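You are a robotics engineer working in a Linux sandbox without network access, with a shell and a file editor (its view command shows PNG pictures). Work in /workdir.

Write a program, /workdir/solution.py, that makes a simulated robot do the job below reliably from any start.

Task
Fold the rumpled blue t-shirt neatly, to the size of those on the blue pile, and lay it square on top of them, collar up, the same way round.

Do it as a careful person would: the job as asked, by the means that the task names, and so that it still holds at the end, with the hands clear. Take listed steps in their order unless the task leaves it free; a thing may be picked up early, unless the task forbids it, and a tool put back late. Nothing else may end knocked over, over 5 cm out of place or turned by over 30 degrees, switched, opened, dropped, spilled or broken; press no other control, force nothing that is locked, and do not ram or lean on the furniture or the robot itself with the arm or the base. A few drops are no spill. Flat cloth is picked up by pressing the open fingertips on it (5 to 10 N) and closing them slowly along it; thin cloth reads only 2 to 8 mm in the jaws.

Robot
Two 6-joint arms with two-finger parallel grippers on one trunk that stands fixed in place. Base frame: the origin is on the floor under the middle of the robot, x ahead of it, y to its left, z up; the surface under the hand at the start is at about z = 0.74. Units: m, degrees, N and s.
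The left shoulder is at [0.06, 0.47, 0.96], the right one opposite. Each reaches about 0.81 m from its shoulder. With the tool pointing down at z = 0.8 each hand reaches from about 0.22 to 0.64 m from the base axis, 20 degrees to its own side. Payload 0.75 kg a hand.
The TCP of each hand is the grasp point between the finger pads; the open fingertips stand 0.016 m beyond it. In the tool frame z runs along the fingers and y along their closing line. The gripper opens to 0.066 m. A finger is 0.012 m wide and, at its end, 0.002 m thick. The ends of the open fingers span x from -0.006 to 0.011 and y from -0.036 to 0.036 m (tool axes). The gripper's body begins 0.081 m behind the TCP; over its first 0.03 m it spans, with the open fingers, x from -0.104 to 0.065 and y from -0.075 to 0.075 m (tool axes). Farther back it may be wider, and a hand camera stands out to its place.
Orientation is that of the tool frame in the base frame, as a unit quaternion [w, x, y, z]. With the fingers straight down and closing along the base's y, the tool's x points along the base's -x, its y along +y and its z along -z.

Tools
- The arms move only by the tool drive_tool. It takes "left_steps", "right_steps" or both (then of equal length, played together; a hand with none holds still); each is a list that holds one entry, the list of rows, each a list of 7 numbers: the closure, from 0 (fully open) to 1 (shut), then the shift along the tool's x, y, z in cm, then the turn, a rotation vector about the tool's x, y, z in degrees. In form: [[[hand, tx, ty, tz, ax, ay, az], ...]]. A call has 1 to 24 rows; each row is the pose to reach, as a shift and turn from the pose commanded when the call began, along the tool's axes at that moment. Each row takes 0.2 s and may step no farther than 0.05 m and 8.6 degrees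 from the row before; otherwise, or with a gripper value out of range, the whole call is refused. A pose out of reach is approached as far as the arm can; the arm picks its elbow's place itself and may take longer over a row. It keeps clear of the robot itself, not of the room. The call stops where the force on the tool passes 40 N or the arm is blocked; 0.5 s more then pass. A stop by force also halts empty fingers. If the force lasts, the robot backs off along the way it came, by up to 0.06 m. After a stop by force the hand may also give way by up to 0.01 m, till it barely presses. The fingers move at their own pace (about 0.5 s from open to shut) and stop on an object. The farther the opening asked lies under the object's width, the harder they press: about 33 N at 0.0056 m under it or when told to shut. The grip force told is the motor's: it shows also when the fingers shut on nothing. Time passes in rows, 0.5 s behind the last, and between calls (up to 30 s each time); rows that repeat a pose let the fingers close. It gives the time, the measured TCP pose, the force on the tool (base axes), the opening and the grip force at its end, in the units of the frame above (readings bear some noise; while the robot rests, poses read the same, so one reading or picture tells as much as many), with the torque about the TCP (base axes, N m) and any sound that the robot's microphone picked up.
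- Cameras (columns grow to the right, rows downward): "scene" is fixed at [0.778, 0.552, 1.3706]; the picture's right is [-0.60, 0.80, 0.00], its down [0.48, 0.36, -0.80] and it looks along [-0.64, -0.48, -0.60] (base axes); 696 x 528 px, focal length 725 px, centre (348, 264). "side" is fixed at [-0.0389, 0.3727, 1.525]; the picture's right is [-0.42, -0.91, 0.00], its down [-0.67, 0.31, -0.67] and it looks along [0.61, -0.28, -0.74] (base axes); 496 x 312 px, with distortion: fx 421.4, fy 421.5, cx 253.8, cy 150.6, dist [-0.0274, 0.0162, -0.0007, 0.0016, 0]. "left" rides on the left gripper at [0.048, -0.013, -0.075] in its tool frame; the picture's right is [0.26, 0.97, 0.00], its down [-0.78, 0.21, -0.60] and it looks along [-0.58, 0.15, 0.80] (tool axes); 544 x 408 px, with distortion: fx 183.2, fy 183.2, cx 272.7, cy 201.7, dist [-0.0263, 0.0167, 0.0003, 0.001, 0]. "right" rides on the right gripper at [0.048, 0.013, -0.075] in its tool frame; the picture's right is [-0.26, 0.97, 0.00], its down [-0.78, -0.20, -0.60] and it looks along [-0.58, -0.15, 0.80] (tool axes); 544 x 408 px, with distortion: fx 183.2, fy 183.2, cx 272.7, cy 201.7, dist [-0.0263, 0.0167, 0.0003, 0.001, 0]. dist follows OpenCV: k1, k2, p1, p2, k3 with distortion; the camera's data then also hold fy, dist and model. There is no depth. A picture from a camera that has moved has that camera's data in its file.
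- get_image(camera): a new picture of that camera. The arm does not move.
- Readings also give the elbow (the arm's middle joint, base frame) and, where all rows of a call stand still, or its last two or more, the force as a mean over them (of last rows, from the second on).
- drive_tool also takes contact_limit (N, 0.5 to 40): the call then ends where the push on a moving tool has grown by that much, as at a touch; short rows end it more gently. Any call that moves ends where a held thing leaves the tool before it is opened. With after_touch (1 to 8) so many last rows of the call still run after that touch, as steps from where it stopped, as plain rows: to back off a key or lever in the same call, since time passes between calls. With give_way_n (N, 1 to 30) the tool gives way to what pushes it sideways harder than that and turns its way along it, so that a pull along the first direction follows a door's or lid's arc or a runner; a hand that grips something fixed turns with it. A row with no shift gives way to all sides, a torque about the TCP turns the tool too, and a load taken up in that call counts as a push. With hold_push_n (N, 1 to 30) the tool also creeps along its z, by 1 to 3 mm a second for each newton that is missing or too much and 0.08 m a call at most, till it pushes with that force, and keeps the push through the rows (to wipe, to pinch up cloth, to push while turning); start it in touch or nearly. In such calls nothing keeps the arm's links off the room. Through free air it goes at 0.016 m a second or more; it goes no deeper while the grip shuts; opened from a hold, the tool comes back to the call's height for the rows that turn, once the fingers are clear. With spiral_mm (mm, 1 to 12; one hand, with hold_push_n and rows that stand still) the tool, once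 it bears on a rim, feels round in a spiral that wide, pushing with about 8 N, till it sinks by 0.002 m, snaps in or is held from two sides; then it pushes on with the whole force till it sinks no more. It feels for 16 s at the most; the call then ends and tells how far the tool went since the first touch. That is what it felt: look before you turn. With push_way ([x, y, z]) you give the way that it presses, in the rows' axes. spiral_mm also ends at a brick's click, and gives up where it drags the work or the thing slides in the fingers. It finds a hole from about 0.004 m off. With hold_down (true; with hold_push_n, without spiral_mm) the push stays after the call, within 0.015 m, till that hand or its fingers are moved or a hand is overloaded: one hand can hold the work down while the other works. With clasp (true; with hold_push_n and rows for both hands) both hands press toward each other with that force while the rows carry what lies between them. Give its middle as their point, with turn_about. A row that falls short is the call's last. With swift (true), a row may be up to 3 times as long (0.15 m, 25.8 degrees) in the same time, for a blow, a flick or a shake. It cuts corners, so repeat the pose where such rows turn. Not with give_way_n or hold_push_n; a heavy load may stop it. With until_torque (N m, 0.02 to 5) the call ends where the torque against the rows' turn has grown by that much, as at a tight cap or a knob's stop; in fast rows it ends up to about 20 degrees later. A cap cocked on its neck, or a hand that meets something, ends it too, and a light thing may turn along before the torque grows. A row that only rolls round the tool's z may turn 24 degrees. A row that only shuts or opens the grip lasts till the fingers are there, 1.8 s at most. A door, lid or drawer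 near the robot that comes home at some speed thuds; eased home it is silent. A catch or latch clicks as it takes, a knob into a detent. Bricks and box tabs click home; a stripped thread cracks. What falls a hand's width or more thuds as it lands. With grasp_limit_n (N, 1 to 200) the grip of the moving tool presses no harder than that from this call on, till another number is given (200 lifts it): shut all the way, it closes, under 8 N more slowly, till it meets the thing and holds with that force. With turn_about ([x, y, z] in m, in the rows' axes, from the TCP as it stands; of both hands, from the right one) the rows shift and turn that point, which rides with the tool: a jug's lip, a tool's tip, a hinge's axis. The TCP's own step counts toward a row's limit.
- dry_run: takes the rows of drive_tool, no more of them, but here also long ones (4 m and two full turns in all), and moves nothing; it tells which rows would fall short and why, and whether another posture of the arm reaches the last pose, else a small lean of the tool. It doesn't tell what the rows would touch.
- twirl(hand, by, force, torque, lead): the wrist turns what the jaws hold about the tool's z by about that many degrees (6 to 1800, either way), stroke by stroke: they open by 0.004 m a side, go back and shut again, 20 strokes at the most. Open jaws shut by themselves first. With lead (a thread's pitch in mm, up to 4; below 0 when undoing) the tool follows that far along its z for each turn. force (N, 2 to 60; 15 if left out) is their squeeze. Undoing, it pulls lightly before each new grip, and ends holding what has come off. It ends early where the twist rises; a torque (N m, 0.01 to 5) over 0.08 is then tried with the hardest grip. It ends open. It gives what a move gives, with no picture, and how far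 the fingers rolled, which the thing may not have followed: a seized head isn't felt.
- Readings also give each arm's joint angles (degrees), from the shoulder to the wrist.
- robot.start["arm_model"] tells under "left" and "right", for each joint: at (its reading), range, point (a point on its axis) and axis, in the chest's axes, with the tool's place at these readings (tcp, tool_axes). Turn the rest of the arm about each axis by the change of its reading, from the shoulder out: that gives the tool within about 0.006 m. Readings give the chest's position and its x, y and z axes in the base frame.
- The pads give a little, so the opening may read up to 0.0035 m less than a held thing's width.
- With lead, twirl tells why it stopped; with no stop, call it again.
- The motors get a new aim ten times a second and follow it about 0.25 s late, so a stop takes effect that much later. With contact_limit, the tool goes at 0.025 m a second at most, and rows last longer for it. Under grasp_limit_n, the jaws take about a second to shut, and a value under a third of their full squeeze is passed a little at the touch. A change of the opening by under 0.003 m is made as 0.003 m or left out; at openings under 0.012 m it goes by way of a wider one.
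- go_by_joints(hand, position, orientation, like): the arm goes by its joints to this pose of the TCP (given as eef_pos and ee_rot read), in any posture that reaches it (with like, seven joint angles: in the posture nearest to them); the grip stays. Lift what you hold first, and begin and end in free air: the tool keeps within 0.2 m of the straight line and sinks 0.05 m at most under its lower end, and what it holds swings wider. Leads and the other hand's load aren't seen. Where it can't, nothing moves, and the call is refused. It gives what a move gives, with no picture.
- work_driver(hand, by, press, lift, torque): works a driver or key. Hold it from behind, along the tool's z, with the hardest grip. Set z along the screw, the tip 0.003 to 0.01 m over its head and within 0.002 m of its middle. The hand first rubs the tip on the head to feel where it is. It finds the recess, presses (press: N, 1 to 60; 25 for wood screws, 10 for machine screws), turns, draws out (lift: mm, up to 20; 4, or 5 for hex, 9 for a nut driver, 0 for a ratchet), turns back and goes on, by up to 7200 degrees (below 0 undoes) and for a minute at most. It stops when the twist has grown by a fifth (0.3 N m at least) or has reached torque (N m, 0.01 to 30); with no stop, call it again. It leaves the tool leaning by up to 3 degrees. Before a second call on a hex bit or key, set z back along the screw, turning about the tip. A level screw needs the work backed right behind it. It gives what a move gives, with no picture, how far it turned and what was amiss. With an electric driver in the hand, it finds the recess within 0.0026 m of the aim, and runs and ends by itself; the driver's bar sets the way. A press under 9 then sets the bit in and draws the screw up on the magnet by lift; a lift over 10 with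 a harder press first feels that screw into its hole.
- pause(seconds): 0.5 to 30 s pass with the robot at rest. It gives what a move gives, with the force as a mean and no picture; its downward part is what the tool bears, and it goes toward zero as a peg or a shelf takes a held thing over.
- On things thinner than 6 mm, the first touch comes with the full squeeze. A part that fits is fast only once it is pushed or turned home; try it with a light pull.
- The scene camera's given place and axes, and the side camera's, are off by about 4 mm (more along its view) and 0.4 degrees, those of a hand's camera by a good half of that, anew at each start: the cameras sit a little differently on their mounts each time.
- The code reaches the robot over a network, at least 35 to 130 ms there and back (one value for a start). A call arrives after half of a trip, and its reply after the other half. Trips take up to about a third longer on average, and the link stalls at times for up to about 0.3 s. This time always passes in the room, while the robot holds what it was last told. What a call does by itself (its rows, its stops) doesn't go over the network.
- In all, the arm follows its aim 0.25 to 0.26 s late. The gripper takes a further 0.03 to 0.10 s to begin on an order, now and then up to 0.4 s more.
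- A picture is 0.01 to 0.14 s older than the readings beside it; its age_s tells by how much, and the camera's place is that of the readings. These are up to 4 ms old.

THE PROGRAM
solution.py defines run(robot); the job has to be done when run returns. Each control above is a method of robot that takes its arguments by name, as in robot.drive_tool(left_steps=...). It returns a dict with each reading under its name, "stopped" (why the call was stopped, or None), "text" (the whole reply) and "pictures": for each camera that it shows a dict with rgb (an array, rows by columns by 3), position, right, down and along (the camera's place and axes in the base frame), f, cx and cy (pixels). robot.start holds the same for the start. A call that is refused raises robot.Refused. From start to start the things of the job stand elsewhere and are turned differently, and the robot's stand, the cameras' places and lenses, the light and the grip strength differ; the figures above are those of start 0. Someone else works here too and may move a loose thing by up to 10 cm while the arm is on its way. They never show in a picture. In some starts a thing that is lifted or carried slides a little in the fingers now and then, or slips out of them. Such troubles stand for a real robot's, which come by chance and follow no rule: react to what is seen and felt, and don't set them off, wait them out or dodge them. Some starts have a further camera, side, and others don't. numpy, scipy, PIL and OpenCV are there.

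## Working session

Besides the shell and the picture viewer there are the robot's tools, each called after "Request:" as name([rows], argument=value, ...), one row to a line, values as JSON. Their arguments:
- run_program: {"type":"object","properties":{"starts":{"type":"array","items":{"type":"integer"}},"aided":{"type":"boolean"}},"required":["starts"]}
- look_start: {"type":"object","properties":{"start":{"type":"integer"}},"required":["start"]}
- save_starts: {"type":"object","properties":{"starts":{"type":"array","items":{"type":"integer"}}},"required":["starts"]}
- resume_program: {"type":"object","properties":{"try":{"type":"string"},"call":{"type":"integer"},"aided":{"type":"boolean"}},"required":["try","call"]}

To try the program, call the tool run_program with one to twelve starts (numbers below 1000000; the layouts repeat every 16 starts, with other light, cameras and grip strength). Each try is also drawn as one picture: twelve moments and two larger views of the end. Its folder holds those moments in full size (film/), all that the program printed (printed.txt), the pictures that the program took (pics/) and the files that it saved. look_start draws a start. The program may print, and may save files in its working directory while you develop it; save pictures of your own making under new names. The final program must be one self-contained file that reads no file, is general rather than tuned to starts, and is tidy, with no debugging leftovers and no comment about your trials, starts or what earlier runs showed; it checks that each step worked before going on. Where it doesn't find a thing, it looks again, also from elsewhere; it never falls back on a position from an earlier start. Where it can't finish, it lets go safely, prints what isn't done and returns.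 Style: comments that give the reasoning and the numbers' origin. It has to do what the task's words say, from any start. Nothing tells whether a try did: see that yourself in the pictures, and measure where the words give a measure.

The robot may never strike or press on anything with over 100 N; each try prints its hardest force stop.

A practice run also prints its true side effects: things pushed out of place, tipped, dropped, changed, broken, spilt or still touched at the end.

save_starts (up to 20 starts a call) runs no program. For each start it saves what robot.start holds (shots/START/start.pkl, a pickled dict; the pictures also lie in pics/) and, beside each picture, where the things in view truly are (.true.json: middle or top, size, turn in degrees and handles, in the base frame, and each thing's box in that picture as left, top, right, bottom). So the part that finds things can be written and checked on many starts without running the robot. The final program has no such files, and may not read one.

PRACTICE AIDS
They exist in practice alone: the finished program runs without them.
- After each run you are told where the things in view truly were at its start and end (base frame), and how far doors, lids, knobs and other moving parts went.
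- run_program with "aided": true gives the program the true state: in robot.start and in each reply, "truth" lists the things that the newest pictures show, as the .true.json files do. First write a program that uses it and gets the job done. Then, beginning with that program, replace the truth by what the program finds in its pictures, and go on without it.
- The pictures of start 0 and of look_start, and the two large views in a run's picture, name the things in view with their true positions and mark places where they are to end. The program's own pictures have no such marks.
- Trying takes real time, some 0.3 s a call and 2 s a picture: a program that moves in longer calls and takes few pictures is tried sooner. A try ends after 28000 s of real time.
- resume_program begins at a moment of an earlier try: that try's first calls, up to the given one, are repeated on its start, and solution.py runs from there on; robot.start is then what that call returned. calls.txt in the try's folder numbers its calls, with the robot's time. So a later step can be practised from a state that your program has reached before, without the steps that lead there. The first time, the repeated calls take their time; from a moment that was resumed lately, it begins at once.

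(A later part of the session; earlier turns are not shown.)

```bash
cd /workdir; cat dev/see.py dev/shape.py
```

```text
import numpy as np, cv2
from scipy import ndimage
from scipy.optimize import least_squares
from scipy.spatial.transform import Rotation

TABLE_Z = 0.74
CELL = 0.002
GRID_X = np.arange(0.10, 1.00, CELL)
GRID_Y = np.arange(-0.64, 0.80, CELL)


def turn(rotvec_deg):
    return Rotation.from_rotvec(np.radians(rotvec_deg)).as_matrix()


class View:
    """One picture with its camera, sorted into blue, yellow and hidden pixels."""

    def __init__(self, picture, pivot=None):
        self.rgb = cv2.GaussianBlur(picture['rgb'].astype(np.float32), (0, 0), 0.8) + 1
        self.place = np.array(picture['position'], float)
        self.axes = np.array([picture['right'], picture['down'], picture['along']], float).T
        self.lens = np.array([[picture['f'], 0, picture['cx']],
                              [0, picture.get('fy', picture['f']), picture['cy']], [0, 0, 1]], float)
        self.dist = np.array(picture.get('dist', [0] * 5), float)
        self.pivot = self.place if pivot is None else np.array(pivot, float)
        self.on_hand = pivot is not None
        self.error = np.zeros(3)
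        self.sort_pixels()

    def pose(self, error=None):
        fix = turn(self.error if error is None else error)
        return self.pivot + fix @ (self.place - self.pivot), fix @ self.axes

    def rays(self, pixels):
        flat = cv2.undistortPoints(np.array(pixels, np.float64).reshape(-1, 1, 2), self.lens, self.dist)[:, 0]
        return np.c_[flat, np.ones(len(flat))]

    def on_plane(self, rays, z, error=None):
        place, axes = self.pose(error)
        way = rays @ axes.T
        return place[:2] + way[:, :2] * ((z - place[2]) / np.minimum(way[:, 2], -1e-3))[:, None]

    def project(self, points):
        place, axes = self.pose()
        q = (np.asarray(points, float) - place) @ axes
        x, y = (q[..., i] / np.maximum(q[..., 2], 1e-6) for i in (0, 1))
        r2 = np.minimum(x * x + y * y, 5)
        k1, k2, p1, p2, k3 = self.dist
        k = 1 + r2 * (k1 + r2 * (k2 + r2 * k3))
        u = (x * k + 2 * p1 * x * y + p2 * (r2 + 2 * x * x)) * self.lens[0, 0] + self.lens[0, 2]
        v = (y * k + p1 * (r2 + 2 * y * y) + 2 * p2 * x * y) * self.lens[1, 1] + self.lens[1, 2]
        return np.where((r2 < 5)[..., None], np.stack([u, v], -1), -99).astype(np.float32)

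    def sample(self, image, points):
        pixels = self.project(points)
        return cv2.remap(image.astype(np.float32), pixels[..., 0], pixels[..., 1], cv2.INTER_LINEAR)

    def sort_pixels(self):
        x, y = np.meshgrid(np.arange(0.3, 0.85, 0.01), np.arange(-0.45, 0.55, 0.01))
        seen = self.sample(self.rgb, np.stack([x, y, np.full_like(x, TABLE_Z)], -1)).reshape(-1, 3)
        seen = seen[seen.min(1) > 0.5]
        seen = seen if len(seen) else self.rgb.reshape(-1, 3)
        level = seen.min(1)
        self.white = np.median(seen[level >= 0.85 * np.percentile(level, 95)], 0)
        red, green, blue = np.moveaxis(self.rgb / self.white, -1, 0)
        self.light = (red + green + blue) / 3
        self.blueness = (blue - red) / (blue + red)
        self.yellow = ((red - blue) / (red + blue) > 0.15) & (green > 0.6)
        self.hidden = np.zeros(red.shape, bool)
        if self.on_hand:
            dark = (blue < 0.42) & ((self.blueness < 0.22) | (blue < 0.2))
            dark = ndimage.binary_opening(dark, np.ones((5, 5)))
            u, v = np.meshgrid(np.arange(red.shape[1]), np.arange(red.shape[0]))
            side = np.abs(u - self.lens[0, 2]) / self.lens[0, 0]
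            down = (v - self.lens[1, 2]) / self.lens[1, 1]
            dark &= down > np.maximum(-0.32 + 0.2 * side, 2.0 * (side - 0.95))
            self.hidden = ndimage.binary_dilation(np.maximum.accumulate(dark, 0), iterations=4)
        self.cloth = ((self.blueness > 0.15) | self.yellow) & ~self.hidden

    def table_edges(self):
        """Rays to the pixels on each straight table edge: {(axis, outward sign): rays}."""
        level = np.log(cv2.GaussianBlur(self.light, (0, 0), 1.0))
        du, dv = (cv2.Sobel(level, cv2.CV_32F, *d) / 8 for d in ((1, 0), (0, 1)))
        slope = np.hypot(du, dv)
        taken = ndimage.binary_dilation(self.cloth, iterations=4) | self.hidden
        plain = (np.abs(self.blueness) < 0.08) & (self.light > 0.6) & ~taken
        limit = max(0.008, 3.5 * np.median(slope[plain & (self.light > 0.85)]))
        labels, _ = ndimage.label(ndimage.binary_opening(plain & (slope < limit), np.ones((3, 3))))
        x, y = np.meshgrid(np.arange(0.38, 0.8, 0.01), np.arange(-0.4, 0.5, 0.01))
        u, v = self.project(np.stack([x, y, np.full_like(x, TABLE_Z)], -1)).reshape(-1, 2).astype(int).T
        inside = (u >= 0) & (v >= 0) & (u < level.shape[1]) & (v < level.shape[0])
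        votes = np.bincount(labels[v[inside], u[inside]], minlength=1)
        top = np.isin(labels, [i for i in np.nonzero(votes >= 8)[0] if i])
        v, u = np.nonzero((slope > limit) & ~taken & ndimage.binary_dilation(top, iterations=7))
        pixels = np.c_[u, v].astype(float)
        inward = np.c_[du[v, u], dv[v, u]] / slope[v, u][:, None]
        at = lambda image, step: ndimage.map_coordinates(image, (pixels + step * inward)[:, ::-1].T, order=1)
        ahead, here, behind = at(slope, 1), slope[v, u], at(slope, -1)
        keep = (here > ahead) & (here >= behind) & (np.maximum(at(top * 1.0, 5), at(top * 1.0, 8)) > 0.5)
        pixels = pixels + inward * (0.5 * (ahead - behind) / np.maximum(2 * here - ahead - behind, 1e-9))[:, None]
        pixels, inward = pixels[keep], inward[keep]
        if len(pixels) < 30:
            return {}
        rays = self.rays(pixels)
        spot = self.on_plane(rays, TABLE_Z)
        along = self.on_plane(self.rays(pixels + inward[:, ::-1] * [1, -1]), TABLE_Z) - spot
        normal = along[:, ::-1] * [1, -1] / (np.linalg.norm(along, axis=1)[:, None] + 1e-9)
        normal *= np.sign(np.sum(normal * (spot - self.on_plane(self.rays(pixels + inward), TABLE_Z)), 1))[:, None]
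        edges, rng = {}, np.random.default_rng(0)
        for axis, sign, low, high in ((0, -1, 0.1, 0.42), (0, 1, 0.72, 1.3), (1, -1, -0.95, -0.35), (1, 1, 0.45, 1.0)):
            chosen = (sign * normal[:, axis] > 0.9) & (spot[:, axis] > low) & (spot[:, axis] < high)
            if chosen.sum() < 30:
                continue
            r = rays[chosen]
            lines = np.cross(*r[rng.integers(len(r), size=(2, 300))])
            lines /= np.linalg.norm(lines[:, :2], axis=1)[:, None] + 1e-12
            near = (np.abs(lines @ r.T) * self.lens[0, 0] < 0.8) & (np.abs(lines).sum(1) > 0.5)[:, None]
            best = near[np.argmax(near.sum(1))]
            if best.sum() >= 30:
                edges[axis, sign] = r[best]
        return edges


def calibrate(views, table):
    """Turns each view so that the table's edges come out square; refines `table` where it is empty."""
    edges = [view.table_edges() for view in views]
    sides = sorted({side for found in edges for side in found} - set(table))

    def misfit(values, index, side):
        view, rays = views[index], edges[index][side][::3]
        where = table[side] if side in table else values[3 * len(views) + sides.index(side)]
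        place, axes = view.pose(values[3 * index:3 * index + 3])
        point = np.array([where, where, TABLE_Z]) - place
        line = np.cross(point, np.eye(3)[1 - side[0]]) @ axes
        return rays @ line / np.linalg.norm(line[:2]) * view.lens[0, 0]

    pairs = [(i, side) for i, found in enumerate(edges) for side in found]
    values = np.r_[np.zeros(3 * len(views)),
                   [np.median(np.concatenate([v.on_plane(e[side], TABLE_Z)[:, side[0]]
                                              for v, e in zip(views, edges) if side in e])) for side in sides]]
    spread = np.repeat([3.0 if view.on_hand else 0.1 for view in views], 3)
    while True:
        fit = least_squares(lambda x: np.concatenate([x[:len(spread)] / spread] + [misfit(x, *p) for p in pairs]),
                            values, loss='soft_l1')
        rms = [np.sqrt(np.mean(misfit(fit.x, *p) ** 2)) for p in pairs]
        if not pairs or max(rms) < 3:
            break
        pairs.pop(int(np.argmax(rms)))
    for i, view in enumerate(views):
        view.error = fit.x[3 * i:3 * i + 3]
        view.edges = {side: (len(edges[i][side]), round(r, 1)) for (k, side), r in zip(pairs, rms) if k == i}
        view.all_edges = edges[i]
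    table.update(zip(sides, fit.x[3 * len(views):]))


def mosaic(views, z, what='cloth'):
    x, y = np.meshgrid(GRID_X, GRID_Y, indexing='ij')
    points = np.stack([x, y, np.full_like(x, z)], -1)
    total, weight = 0, 1e-9
    for view in views:
        way = points - view.pose()[0]
        valid = view.sample(~view.hidden, points) > 0.99
        w = valid * (way[..., 2] ** 2 / np.sum(way ** 2, -1)) ** 3 * np.clip(ndimage.distance_transform_edt(valid) / 10, 0, 1)
        image = view.sample(getattr(view, what), points)
        w = w[..., None] if image.ndim == 3 else w
        total, weight = total + w * image, weight + w
    return total / weight


def unit(degrees):
    return np.array([np.cos(np.radians(degrees)), np.sin(np.radians(degrees))])


def heading(vector):
    return float(np.degrees(np.arctan2(vector[1], vector[0])))


def cells(mask):
    i, j = np.nonzero(mask)
    return np.c_[GRID_X[i], GRID_Y[j]]


def outline(mask):
    contours, _ = cv2.findContours(mask.astype(np.uint8), cv2.RETR_EXTERNAL, cv2.CHAIN_APPROX_NONE)
    j, i = max(contours, key=cv2.contourArea)[:, 0].T
    return np.c_[GRID_X[i], GRID_Y[j]]


def patches(mask, least=0.02):
    labels, count = ndimage.label(ndimage.binary_fill_holes(ndimage.binary_opening(mask, iterations=2)))
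    sizes = np.bincount(labels.ravel()) * CELL ** 2
    return [labels == i for i in np.argsort(-sizes) if i and sizes[i] > least]


def extreme(points, way):
    reach = points @ way
    return points[reach > reach.max() - 0.002].mean(0)


def border(points, along, out, start, end):
    """Straight line out = slope * along + offset through the outermost points between start and end."""
    a, o = points @ along, points @ out
    steps = np.arange(start, end, 0.005)
    rim = np.array([(s, o[np.abs(a - s) < 0.003].max()) for s in steps if (np.abs(a - s) < 0.003).any()])
    i, j = np.triu_indices(len(rim), len(rim) // 3)
    slope = np.median((rim[j, 1] - rim[i, 1]) / (rim[j, 0] - rim[i, 0]))
    return np.array([slope, np.median(rim[:, 1] - slope * rim[:, 0])])


class Oblong:
    """A folded shirt's outline; `up` points to the collar, `left` to the left of that."""

    def __init__(self, mask, guess):
        self.points = outline(mask)
        self.area = mask.sum() * CELL ** 2
        angle = cv2.minAreaRect(self.points.astype(np.float32))[2]
        self.angle = guess + (angle - guess + 45) % 90 - 45
        for _ in range(2):
            self.fit()
            self.angle += np.degrees(self.left_edge[0] - self.right_edge[0]) / 2
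        self.fit()

    def fit(self):
        self.up, self.left = unit(self.angle), unit(self.angle + 90)
        a, b = self.points @ self.up, self.points @ self.left
        start, end = a.min() + 0.04, a.max() - 0.06
        self.left_edge = border(self.points, self.up, self.left, start, end)
        self.right_edge = border(self.points, self.up, -self.left, start, end)
        self.foot_edge = border(self.points, self.left, -self.up, b.min() + 0.04, b.max() - 0.04)
        half = (start + end) / 2
        left, right = np.polyval(self.left_edge, half), -np.polyval(self.right_edge, half)
        self.width, self.axis = left - right, (left + right) / 2
        self.foot = -np.polyval(self.foot_edge, self.axis)
        self.length = a.max() - self.foot
        self.centre = self.at(self.length / 2, 0)

    def at(self, up, left):
        return (self.foot + up) * self.up + (self.axis + left) * self.left

    def side(self, sign, up):
        """The point of the left (+1) or right (-1) edge that far from the foot."""
        near = self.points[np.abs(self.points @ self.up - self.foot - up) < 0.012]
        return self.at(up, sign * (near @ self.left * sign).max() - self.axis)


def on_table(table):
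    x, y = np.meshgrid(GRID_X, GRID_Y, indexing='ij')
    return (x > table[0, -1] - 0.01) & (x < table[0, 1] - 0.03) & (y > table[1, -1]) & (y < table[1, 1])
```

```bash
cd /workdir; cat dev/e4.py dev/mock.py dev/ev.py dev/ev2.py dev/fin.py
```

```text
def shirt_frame(t):
    """origin hem middle; u toward side A (far), v toward the collar"""
    B=np.array(t['own_corners'][0][:2]); N=np.array(t['neck'][:2]); d=N-B
    a=np.arctan2(d[1],d[0])-np.arctan2(0.235,0.625); v=np.array([np.cos(a),np.sin(a)]); u=np.array([-v[1],v[0]])
    return N-0.625*v,u,v
def run(robot):
    b=Bot(robot); T,ang=frame0(b.truth); L=layout(b.truth); say('layout',L,ang)
    b.look(False)
    x0=0.29 if L in(13,14) else 0.24; yp=-0.148 if L in (0,2,3,7,15) else -0.198
    V={0:((0.312,-0.04),-45,0.05),2:((0.308,-0.022),90,0.05),3:((0.315,-0.036),-45,0.066),4:((0.335,-0.045),0,0.05),5:((0.385,-0.058),-15,0.05),6:((0.308,0.0),90,0.05),7:((0.315,-0.036),45,0.05),8:((0.312,-0.04),-45,0.05),
       9:((0.308,-0.022),90,0.05),11:((0.335,-0.045),0,0.05),14:((0.36,-0.05),-10,0.05),15:((0.318,-0.04),0,0.04)}[L]
    yr0=ang+V[1]
    b.pinch(left=(T([0.49,0.468]),ang,0.05),right=(T(V[0]),yr0,V[2]))
    pl,pr=b.pose('left')[0],b.pose('right')[0]
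    span=0.53; yr=yp+0.11; yl=yr+span; Y=45 if V[1]>45 else 0
    b.move(left=[(pl+[0,0,0.1],ang),([0.38,yl,1.05],0),([0.33,yl,1.34],0)],right=[(pr+[0,0,0.1],yr0),([0.38,yr,1.07],Y),([0.33,yr,1.37],Y)])
    yl=yr+(0.615 if L==6 else 0.60 if L in (2,9,7) else 0.585)
    b.move(left=([x0-0.03,yl,1.34],0),right=([x0-0.03,yr,1.37],Y))
    sp=b.pose('left')[0][1]-b.pose('right')[0][1]; say('span',sp)
    yl=yr+sp-0.012
    b.pic('side','scene')
    xm=0.06+np.sqrt(0.785**2-(yr+0.47)**2); say('xm',xm)
    W=[(x0-0.03,1.12),(x0+0.2,0.93),(xm,0.92)]
    b.move(left=[([x-d,yl,z-0.03],0) for d,(x,z) in zip((0,0.02,0.02),W)],right=[([x,yr,z],Y) for x,z in W])
    b.pic('side','scene')
    xf=xm-0.035
    b.move(step=0.03,left=[([xf+0.0,yl,0.83],0),([xf-0.045,yl,0.795],0),([xf-0.085,yl,0.765],0)],right=[([xf,yr,0.87],Y),([xf-0.07,yr,0.82],Y),([xf-0.13,yr,0.77],Y)])
    b.move(n=1,**{h:[(None,None,0.6),(b.cmd[h][0]+[-0.02,0,0.09],None,0.6)] for h in SH})
    b.look()
    O,u,v=shirt_frame(b.truth) if 'MOCK' not in globals() else (np.array([0.52,0.52]),np.array([1.,0]),np.array([0,-1.]))
    say('frame',O,u,v); yaw=np.degrees(np.arctan2(u[1],u[0]))
    if abs(yaw)>20 or b.truth['own_corners'][0][2]<0.73: return
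    P=lambda a,c:O+a*u+c*v
    ur=min(0.27,(O[0]+0.58*v[0]-x0-0.018)/u[0]); vr=0.60-(ur-0.22)*0.6-0.008; ul=0.222
    say('ur',ur)
    b.pinch(left=(P(-ul,0.01),yaw,0.05),right=(P(-ur,vr),yaw,0.05))
    def arc(ug,vg):
        r=ug-0.143
        return [([*P(-0.143-r*np.cos(t)*(1 if t<1.6 else 1-0.018/r),vg),0.765+0.85*r*np.sin(t)],yaw) for t in np.radians([40,75,110,145,180])]
    b.move(step=0.03,left=arc(ul,0.01),right=arc(ur,vr))
    b.move(n=1,**{h:[(None,None,0.6),(b.cmd[h][0]+[0.02,0,0.09],None,0.6)] for h in SH})
    b.look()
import sys,pickle,json,os,numpy as np
from scipy.spatial.transform import Rotation as Rot
class Refused(Exception): pass
class M:
    Refused=Refused
    def __init__(s,n):
        s.start=pickle.load(open(f'/workdir/shots/{n}/start.pkl','rb')); s.st={k:v for k,v in s.start.items() if k!='pictures'}
        s.truth=[x for c in ('left','right','scene') for x in json.load(open(f'/workdir/shots/{n}/pics/000_{c}.true.json'))['things']]
        s.start['truth']=s.truth; s.t=0
    def rep(s): return dict(s.st,t=round(s.t,1),stopped=None,text='',truth=s.truth)
    def drive_tool(s,**k):
        for h in('left','right'):
            if h+'_steps' not in k: continue
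            rows=np.array(k[h+'_steps'][0]); assert len(rows)<=24
            q=s.st[h+'_ee_rot']; R=Rot.from_quat([*q[1:],q[0]]); f=3 if k.get('swift') else 1
            d=np.diff(np.vstack([np.zeros(3),rows[:,1:4]]),axis=0); assert np.linalg.norm(d,axis=1).max()<=5*f,('step',h,np.linalg.norm(d,axis=1).max())
            rs=Rot.from_rotvec(np.radians(np.vstack([np.zeros(3),rows[:,4:]]))); assert np.degrees((rs[:-1].inv()*rs[1:]).magnitude()).max()<=8.6*f,('turn',h)
            s.st[h+'_eef_pos']=list(np.array(s.st[h+'_eef_pos'])+R.apply(rows[-1,1:4]/100)); q=(R*rs[-1]).as_quat(); s.st[h+'_ee_rot']=[q[3],*q[:3]]
            s.st[h+'_gripper_width']=max(0.003,0.066*(1-rows[-1,0])); n=len(rows)
        s.t+=0.2*n+0.6; return s.rep()
    def go_by_joints(s,hand,position,orientation,**k):
        s.st[hand+'_eef_pos']=position; s.st[hand+'_ee_rot']=orientation; s.t+=2; return s.rep()
    def pause(s,seconds): s.t+=seconds; return s.rep()
    def get_image(s,camera):
        if camera not in s.start['pictures']: raise Refused()
        return dict(s.rep(),pictures={camera:s.start['pictures'][camera]})
os.makedirs('/tmp/mock',exist_ok=True); os.chdir('/tmp/mock')
for n in sys.argv[1:] or [0]:
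    if os.path.exists('dbg.txt'): os.remove('dbg.txt')
    g={'MOCK':True}; exec(compile(open('/workdir/solution.py').read(),'solution.py','exec'),g); m=M(n); g['run'](m)
    print(n,'t',round(m.t,1)); print(''.join(l for l in open('dbg.txt') if '!!' in l),end='')
import sys,glob,pickle,os,json,time
exec(open('/workdir/dev/see.py').read())
sys.path.insert(0,'/workdir/dev')
from geo import load
np.set_printoptions(precision=3,suppress=True,linewidth=200)
def looks(d):
    """groups of hand views taken at look poses"""
    lg=pickle.load(open(d+'/log.pkl','rb')); fs={c:sorted(glob.glob(f'{d}/pics/*_{c}.png'))[1:] for c in('left','right','side','scene')}
    out=[]; prev=None; cur=None
    for e in lg:
        if e[1].startswith('pic'):
            c=e[1][4:]; f=fs[c].pop(0)
            if cur is not None: cur.append((c,f,dict(prev,**e[2])))
        elif e[1].startswith('look'):
            if cur is None: cur=[]; out.append(cur)
        else: cur=None
        if 'left_eef_pos' in e[2]: prev=e[2]
    return out
def views_of(g,fixed=False): return [View(load(f),r[c+'_eef_pos'] if c in('left','right') else None) for c,f,r in g if fixed or c in('left','right')]
def show(m): return np.clip(m,0,255).astype(np.uint8)[::-1,::-1].copy()
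def px(p): return (int(round((GRID_Y[-1]-p[1])/CELL)),int(round((GRID_X[-1]-p[0])/CELL)))
def sheet(ims,cols,f='/workdir/dev/v.png'):
    ims=list(ims)
    while len(ims)%cols: ims.append(np.zeros_like(ims[0]))
    cv2.imwrite(f,np.vstack([np.hstack(ims[i:i+cols]) for i in range(0,len(ims),cols)])[:,:,::-1])
if __name__=='__main__':
  ims=[]
  for s in (0,2,3,4,5,6,7,8,9,11,14,15):
    L=looks(f'/workdir/runs/005_start{s}'); table={}
    for k,g in enumerate(L):
        t0=time.time(); V=views_of(g); calibrate(V,table)
        if k==0: print(s,{k:round(float(v),3) for k,v in sorted(table.items())},round(time.time()-t0,1))
        print('    ',[np.round(v.error,1).tolist() for v in V],[[(str(a)+'+-'[b<0],n,float(r)) for (a,b),(n,r) in v.edges.items()] for v in V] if k==0 else '')
        if k==min(1,len(L)-1):
            im=show(mosaic(V,0.745,'rgb'))
            for t in g[0][2]['truth']:
                for q in t.get('own_corners',[])+([t['neck']] if 'neck' in t else []): cv2.circle(im,px(q),2,(255,0,0),-1)
            ims.append(im[30:420,40:680])
  sheet(ims,3)
exec(open('/workdir/dev/ev.py').read().split("if __name__")[0]); exec(open('/workdir/dev/shape.py').read())
ims=[]
for s in (0,2,3,4,5,6,7,8,9,11,14,15):
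    L=looks(f'/workdir/runs/005_start{s}'); table={}; g=L[0]; V=views_of(g); calibrate(V,table)
    tr=g[1][2]['truth']; pt=[t for t in tr if t['name'].startswith('folded')][0]; sh=[t for t in tr if t['name']=='blue t-shirt'][0]
    # pile height by stereo on the print
    best=[]
    for z in np.arange(0.75,0.81,0.002):
        c=[cells(mosaic([v],z,'yellow')*on_table(table)>0.5) for v in V[:2]]
        best.append((np.linalg.norm(c[0].mean(0)-c[1].mean(0)),z,len(c[0]),len(c[1])))
    m=mosaic(V[1::2],0.775)*on_table(table)>0.5; y=mosaic(V[1::2],0.775,'yellow')>0.5
    P=Oblong(max(patches(m),key=lambda p:(p&y).sum()),0)
    print(s,'z',np.round(min(best),3),'pile',P.centre-pt['centre'][:2],round(P.angle,1),round(P.width,3),round(P.length,3),'print',(cells(y&m).mean(0)-pt['centre'][:2]))
    m=mosaic(V,0.748)*on_table(table)>0.5; p=min(patches(m),key=lambda p:(p&y).sum()); o=outline(p)
    a,b=np.array([0.5,0.479]),np.array([0.412,-0.069]); A,B=np.array(sh['own_corners'][1][:2]),np.array(sh['own_corners'][2][:2])
    ang=heading(B-A)-heading(b-a); M=np.array([unit(-ang)*[1,-1],unit(-ang)[::-1]*[1,1]]); M=np.array([unit(ang),unit(ang+90)]); inv=lambda q:a+M@(q-A)
    c=cells(p); w,v=np.linalg.eigh(np.cov(c.T)); al=v[:,1]*np.sign(v[1,1]); far=np.array([al[1],-al[0]])
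    hull=cv2.convexHull(o.astype(np.float32))[:,0]
    t=o@al; ln=border(hull if 0 else o,al,far,t.min()+0.05,t.max()-0.05); yaw=heading(far)-np.degrees(np.arctan(ln[0]))
    far,al=unit(yaw),unit(yaw+90)
    hem=extreme(o,unit(yaw+30)); lobe=extreme(o,unit(yaw-125)); cuff=extreme(o,unit(yaw-45))
    print('     yaw',round(heading(np.array([v[1,1],-v[0,1]])*np.sign(v[1,1]))-ang,1),round(yaw-ang,1),'hem',inv(hem),'lobe',inv(lobe),'cuff',inv(cuff),'area',round(p.sum()*CELL**2,3))
    im=show(mosaic(V,0.748,'rgb'))
    for q in (hem,lobe,cuff): cv2.circle(im,px(q),2,(255,255,0),-1)
    for q in sh['own_corners']: cv2.circle(im,px(q),2,(255,0,0),-1)
    ims.append(cv2.resize(im[140:420,120:500],None,fx=1.25,fy=1.25))
sheet(ims,4)
import sys,glob,cv2,numpy as np,os
sys.path.insert(0,'/workdir/dev')
from geo import *
# fin.py run cols res z cam index [cam index ...]: top-down of the index-th picture (python index) of that camera for each start
run=sys.argv[1]; cols=int(sys.argv[2]); res=float(sys.argv[3]); z=float(sys.argv[4]); ims=[]
xr=tuple(map(float,os.environ.get('XR','0.2,0.82').split(','))); yr=tuple(map(float,os.environ.get('YR','-0.25,0.62').split(',')))
ds=sorted([d for r in run.split(',') for d in glob.glob(f'/workdir/runs/{r}*')],key=lambda d:(d.split('/')[-1][:3],int(''.join(c for c in d.split('start')[-1].split('_')[0] if c.isdigit()))))
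if os.environ.get('S'): ds=[d for d in ds if d.split('start')[-1] in os.environ['S'].split(',')]
for d in ds:
  for cam,i in zip(sys.argv[5::2],sys.argv[6::2]):
    fs=sorted(glob.glob(f'{d}/pics/*_{cam}.png'))
    try: f=fs[int(i)]
    except IndexError: continue
    if res>0: im=top(load(f),z,res,xr,yr)[:,:,::-1].copy()
    else:
        w=int(-res); h=w*3//4; a=cv2.imread(f); s=min(w/a.shape[1],h/a.shape[0]); a=cv2.resize(a,None,fx=s,fy=s,interpolation=cv2.INTER_AREA if s<1 else cv2.INTER_CUBIC); im=np.zeros((h,w,3),np.uint8); im[:a.shape[0],:a.shape[1]]=a[:h,:w]
    cv2.putText(im,d.split('/')[-1].replace('_start',' s')+' '+os.path.basename(f)[:-4],(3,30),0,0.5,(0,0,255),1); ims.append(im)
while len(ims)%cols: ims.append(np.zeros_like(ims[0]))
cv2.imwrite(os.environ.get('O','/workdir/dev/v.png'),np.vstack([np.hstack(ims[i:i+cols]) for i in range(0,len(ims),cols)]))
```

View /workdir/start0/pics/000_scene.png

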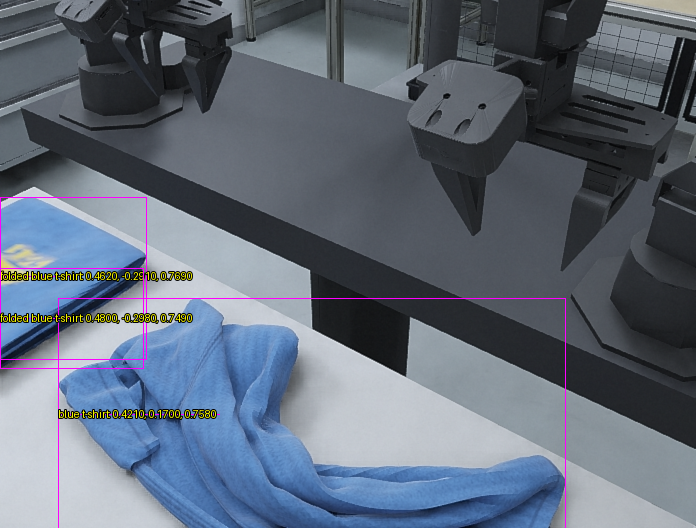

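```bash
cd /workdir; python dev/fin.py 005 4 -480 0.745 scene -1; cat shots/0/pics/000_scene.true.json; ls runs/005_start0 runs/005_start0/film; cat runs/005_start0/printed.txt
```

```text
{"time_s": 0.0, "things": [{"name": "blue t-shirt", "centre": [0.421, 0.17, 0.758], "corners": [[0.5, 0.479, 0.742], [0.275, 0.451, 0.751], [0.306, -0.042, 0.767], [0.504, -0.07, 0.756]], "top_z": 0.802, "own_corners": [[0.475, 0.498, 0.742], [0.5, 0.479, 0.742], [0.412, -0.069, 0.741], [0.47, -0.061, 0.761]], "lies_open": 0.31, "neck": [0.34, 0.13, 0.741], "box": [58, 298, 565, 528]}, {"name": "folded blue t-shirt", "centre": [0.462, -0.291, 0.769], "size": [0.286, 0.372, 0.02], "yaw": -89.0, "tilt": 0, "foot_top_z": [0.76, 0.779], "box": [0, 197, 146, 359]}, {"name": "folded blue t-shirt", "centre": [0.48, -0.298, 0.749], "size": [0.286, 0.372, 0.02], "yaw": -91.0, "tilt": 0, "foot_top_z": [0.736, 0.762], "box": [0, 268, 143, 368]}]}runs/005_start0:
calls.txt
dbg.txt
film
film.png
log.pkl
pics
printed.txt
solution.py

runs/005_start0/film:
00_0s.png
01_6s.png
02_11s.png
03_11s.png
04_16s.png
05_17s.png
06_22s.png
07_22s.png
08_29s.png
09_29s.png
10_31s.png
11_31s.png
```

View /workdir/dev/v.png

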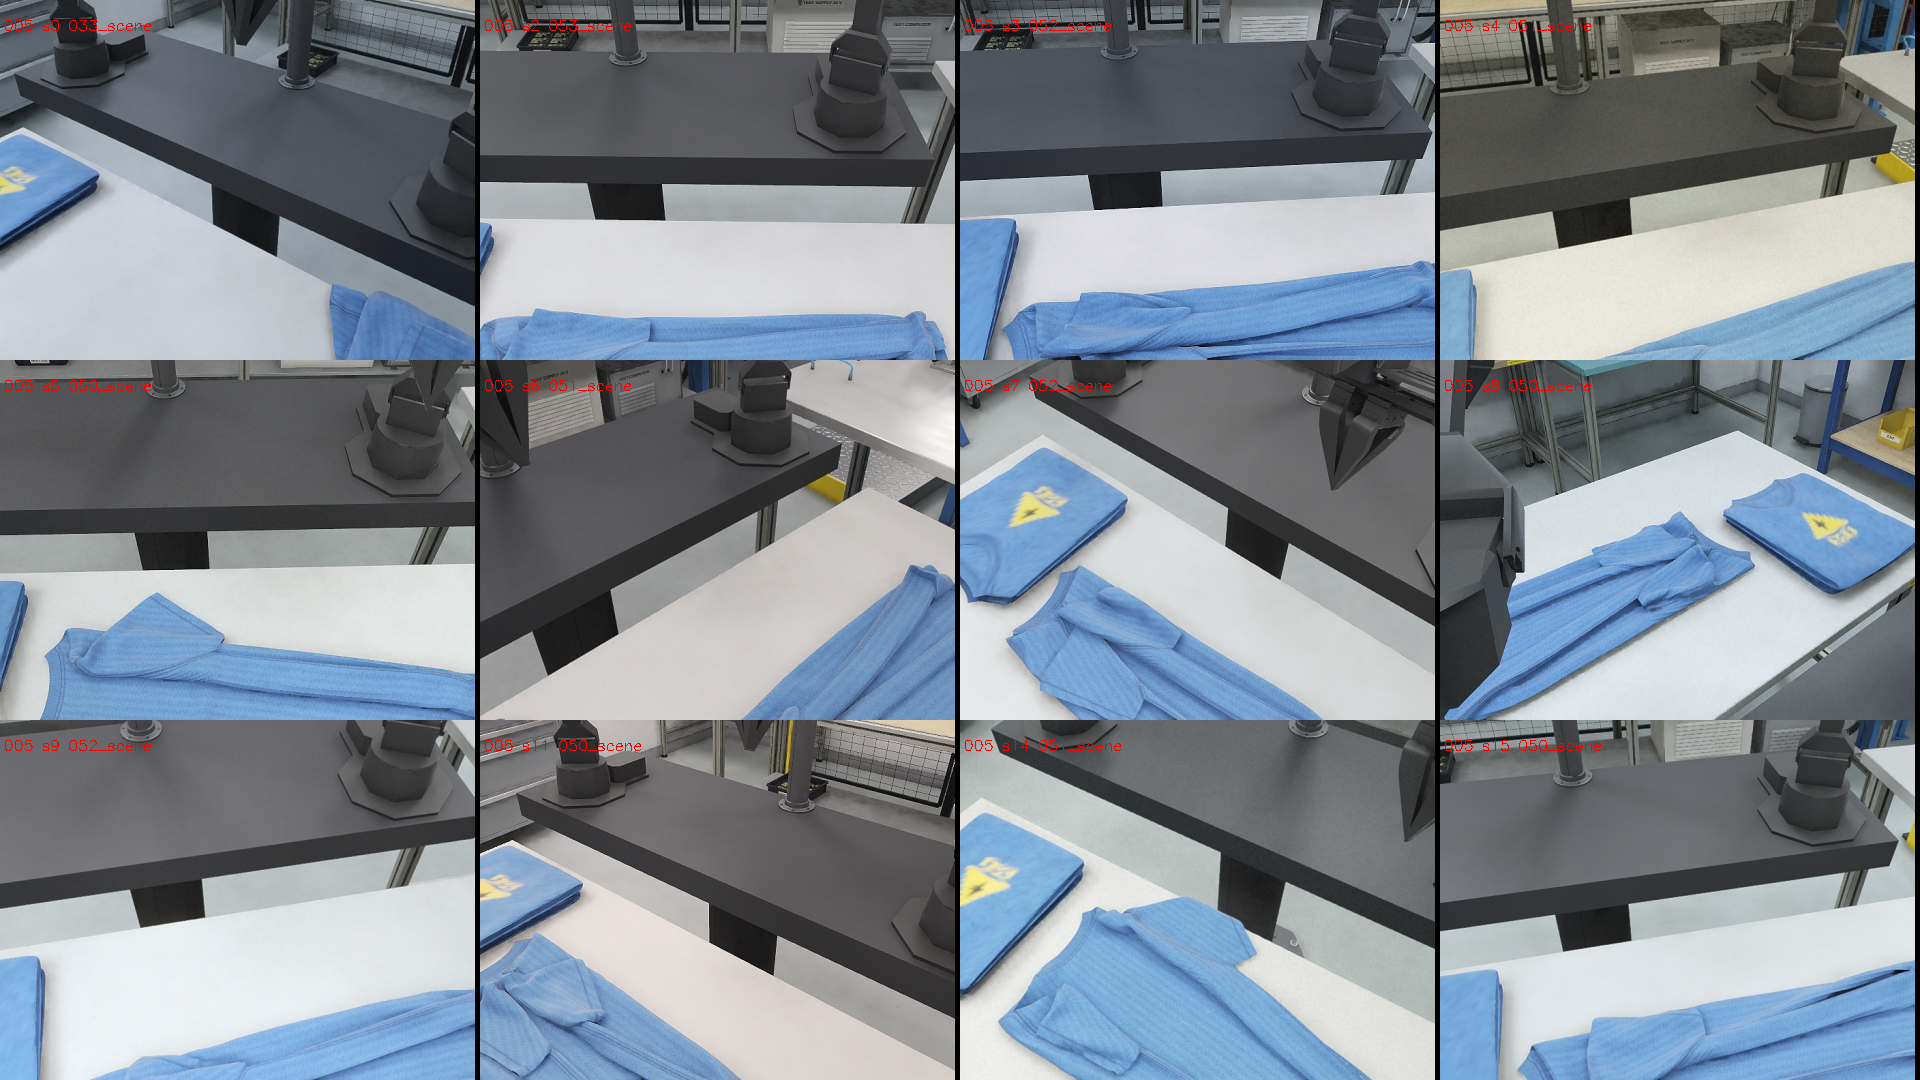

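```bash
cd /workdir; python dev/ev.py > /dev/null; cat runs/005_start14/dbg.txt | cut -c1-220
```

```text
layout 14 -0.9509201464920776
[1 look t=1.6 real=2] 
    l [0.363 0.328 1.122] off [ 3. -2. -8.] F[ 0.  1. -6.] w0.0 
    r [ 0.362 -0.133  1.095] off [ 2.  7. -5.] F[11. 11.  8.] w0.0 
   pic 3 ('left', 'right') [[0.574, 0.446, 0.742], [0.599, 0.427, 0.742], [0.502, -0.119, 0.741], [0.56, -0.113, 0.761]] [0.434, 0.081, 0.741] 0.31 0.802 {}
[4 look t=3.1 real=6] 
    l [0.443 0.304 1.2  ] off [-7.  4.  0.] F[-9.  5. -9.] w0.0 
    r [ 0.442 -0.152  1.181] off [ -8. -12.   1.] F[-10.  -8. -10.] w0.0 
   pic 6 ('left', 'right') [[0.574, 0.446, 0.742], [0.599, 0.427, 0.742], [0.502, -0.119, 0.741], [0.56, -0.113, 0.761]] [0.434, 0.081, 0.741] 0.31 0.802 {}
[7 over t=6.4 real=13] 
    l [0.588 0.416 0.785] off [-0. -1.  5.] F[ 2. -1.  4.] w0.0497 
    r [ 0.452 -0.103  0.79 ] off [ 2. -3. 10.] F[2. 3. 4.] w0.05 
[8 down t=7.7 real=23] 
    l [0.588 0.417 0.745] off [-1. -0.  4.] F[1. 0. 4.] w0.0497 
    r [ 0.453 -0.101  0.744] off [ 4. -5.  8.] F[2. 1. 4.] w0.05 
   pic 10 ('left', 'right') [[0.574, 0.446, 0.742], [0.599, 0.427, 0.742], [0.502, -0.12, 0.741], [0.56, -0.113, 0.761]] [0.434, 0.081, 0.741] 0.31 0.802 {}
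[11 shut t=16.0 real=227] 
    l [0.59  0.41  0.743] off [ 1. -7.  2.] F[-7. -2. 10.] w0.0032 
    r [ 0.453 -0.096  0.743] off [ 4. -0.  6.] F[-6. -6. 10.] w0.0027 
[12 move t=20.4 real=299] 
    l [0.323 0.443 1.346] off [-7.  1.  6.] F[ -5.   1. -17.] w0.003 
    r [ 0.333 -0.095  1.355] off [  3.  -7. -15.] F[ 2.  3. -2.] w0.0024 
[13 move t=21.4 real=313] 
    l [0.261 0.5   1.348] off [1. 3. 8.] F[ 4. -3. 11.] w0.003 
    r [ 0.264 -0.087  1.357] off [  4.   1. -13.] F[ 1.  3. -9.] w0.0024 
span 0.5875361967192927
   pic 15 ('side', 'scene') [[0.206, 0.518, 0.893], [0.263, 0.499, 1.361], [0.3, -0.079, 1.337], [0.285, 0.062, 0.741]] [0.207, -0.09, 1.047] 0.13 1.369 {}
xm 0.7457849517159152
[16 move t=26.9 real=404] 
    l [0.722 0.486 0.892] off [-4. -1.  2.] F[-20.  -2.  -3.] w0.003 
    r [ 0.74  -0.092  0.917] off [-6. -4. -3.] F[-20.  -8.   1.] w0.0024 
   pic 18 ('side', 'scene') [[0.341, 0.525, 0.754], [0.725, 0.491, 0.904], [0.763, -0.078, 0.902], [0.259, 0.047, 0.62]] [0.493, -0.128, 0.742] 0.81 0.933 {}
[19 move t=29.6 real=454] 
    l [0.618 0.483 0.753] off [ -8.  -4. -12.] F[19. -0. -4.] w0.003 
    r [ 0.581 -0.092  0.777] off [-0. -4.  7.] F[-20. -13.   2.] w0.0024 
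[20 move t=32.2 real=488] 
    l [0.603 0.488 0.841] off [ -3.   1. -14.] F[17. -0. -3.] w0.0262 
    r [ 0.56  -0.098  0.84 ] off [ -1. -10. -20.] F[19. 13. -1.] w0.0265 
[21 look t=35.3 real=498] 
    l [0.363 0.332 1.128] off [ 3.  2. -2.] F[ 1. -1. -6.] w0.0 
    r [ 0.363 -0.151  1.088] off [  3. -11. -12.] F[-1. -2. -7.] w0.0 
   pic 23 ('left', 'right') [[0.341, 0.525, 0.754], [0.623, 0.488, 0.751], [0.618, -0.066, 0.759], [0.254, 0.046, 0.621]] [0.493, -0.128, 0.742] 0.71 0.771 {}
[24 look t=37.0 real=503] 
    l [0.442 0.302 1.201] off [-8.  2.  1.] F[-10.   5.  -9.] w0.0 
    r [ 0.445 -0.143  1.189] off [-5. -3.  9.] F[-13. -11. -14.] w0.0 
   pic 26 ('left', 'right') [[0.341, 0.525, 0.754], [0.623, 0.488, 0.751], [0.618, -0.066, 0.759], [0.254, 0.046, 0.621]] [0.493, -0.128, 0.742] 0.71 0.771 {}
   pic 28 ('side', 'scene') [[0.341, 0.525, 0.754], [0.623, 0.488, 0.751], [0.618, -0.066, 0.759], [0.254, 0.046, 0.621]] [0.493, -0.128, 0.742] 0.71 0.771 {}
frame [0.57460865 0.49164912] [ 0.99143859 -0.13057383] [-0.13057383 -0.99143859]
ur 0.1925241005581004
[29 over t=40.6 real=510] 
    l [0.354 0.509 0.783] off [ 1. -2.  3.] F[3. 0. 3.] w0.0502 
    r [ 0.304 -0.081  0.793] off [-1.  6. 13.] F[2. 3. 4.] w0.05 
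[30 down t=41.9 real=514] 
    l [0.352 0.511 0.746] off [-1. -1.  3.] F[ 4. -0.  4.] w0.0502 
    r [ 0.305 -0.084  0.746] off [ 0.  8. 13.] F[2. 4. 2.] w0.05 
   pic 32 ('left', 'right') [[0.341, 0.525, 0.754], [0.623, 0.488, 0.751], [0.618, -0.066, 0.759], [0.252, 0.046, 0.621]] [0.493, -0.128, 0.742] 0.71 0.771 {}
[33 shut t=50.5 real=655] 
    l [0.352 0.509 0.742] off [-1. -3. -0.] F[-1. -4. 11.] w0.0032 
    r [ 0.306 -0.08   0.742] off [ 1. 12.  9.] F[-1.  1. 11.] w0.0062 
[34 move t=53.5 real=709] 
    l [0.483 0.493 0.778] off [-9.  1. 13.] F[-8. -1.  3.] w0.003 
    r [ 0.38  -0.094  0.771] off [-5.  3.  6.] F[ -9. -10.   4.] w0.0022 
[35 move t=56.0 real=748] 
    l [0.504 0.492 0.849] off [-8. -1. -6.] F[-2. -0. -6.] w0.0262 
    r [ 0.397 -0.1    0.839] off [ -8.  -3. -16.] F[-2. -1. -7.] w0.0262 
[36 look t=58.5 real=753] 
    l [0.357 0.332 1.129] off [-3.  2. -1.] F[ 0.  0. -6.] w0.0 
    r [ 0.36  -0.136  1.086] off [ -0.   4. -14.] F[-1.  0. -7.] w0.0 
   pic 38 ('left', 'right') [[0.494, 0.523, 0.773], [0.612, 0.492, 0.761], [0.616, -0.067, 0.759], [0.27, 0.019, 0.706]] [0.494, -0.135, 0.742] 0.57 0.774 {}
[39 look t=60.0 real=757] 
    l [0.444 0.304 1.204] off [-6.  4.  4.] F[-8.  6. -8.] w0.0 
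    r [ 0.444 -0.144  1.188] off [-6. -4.  8.] F[-13. -12. -14.] w0.0 
   pic 41 ('left', 'right') [[0.494, 0.523, 0.773], [0.612, 0.492, 0.761], [0.616, -0.067, 0.759], [0.27, 0.019, 0.706]] [0.494, -0.135, 0.742] 0.57 0.774 {}
   pic 43 ('side', 'scene') [[0.494, 0.523, 0.773], [0.612, 0.492, 0.761], [0.616, -0.067, 0.759], [0.27, 0.019, 0.706]] [0.494, -0.135, 0.742] 0.57 0.774 {}
```

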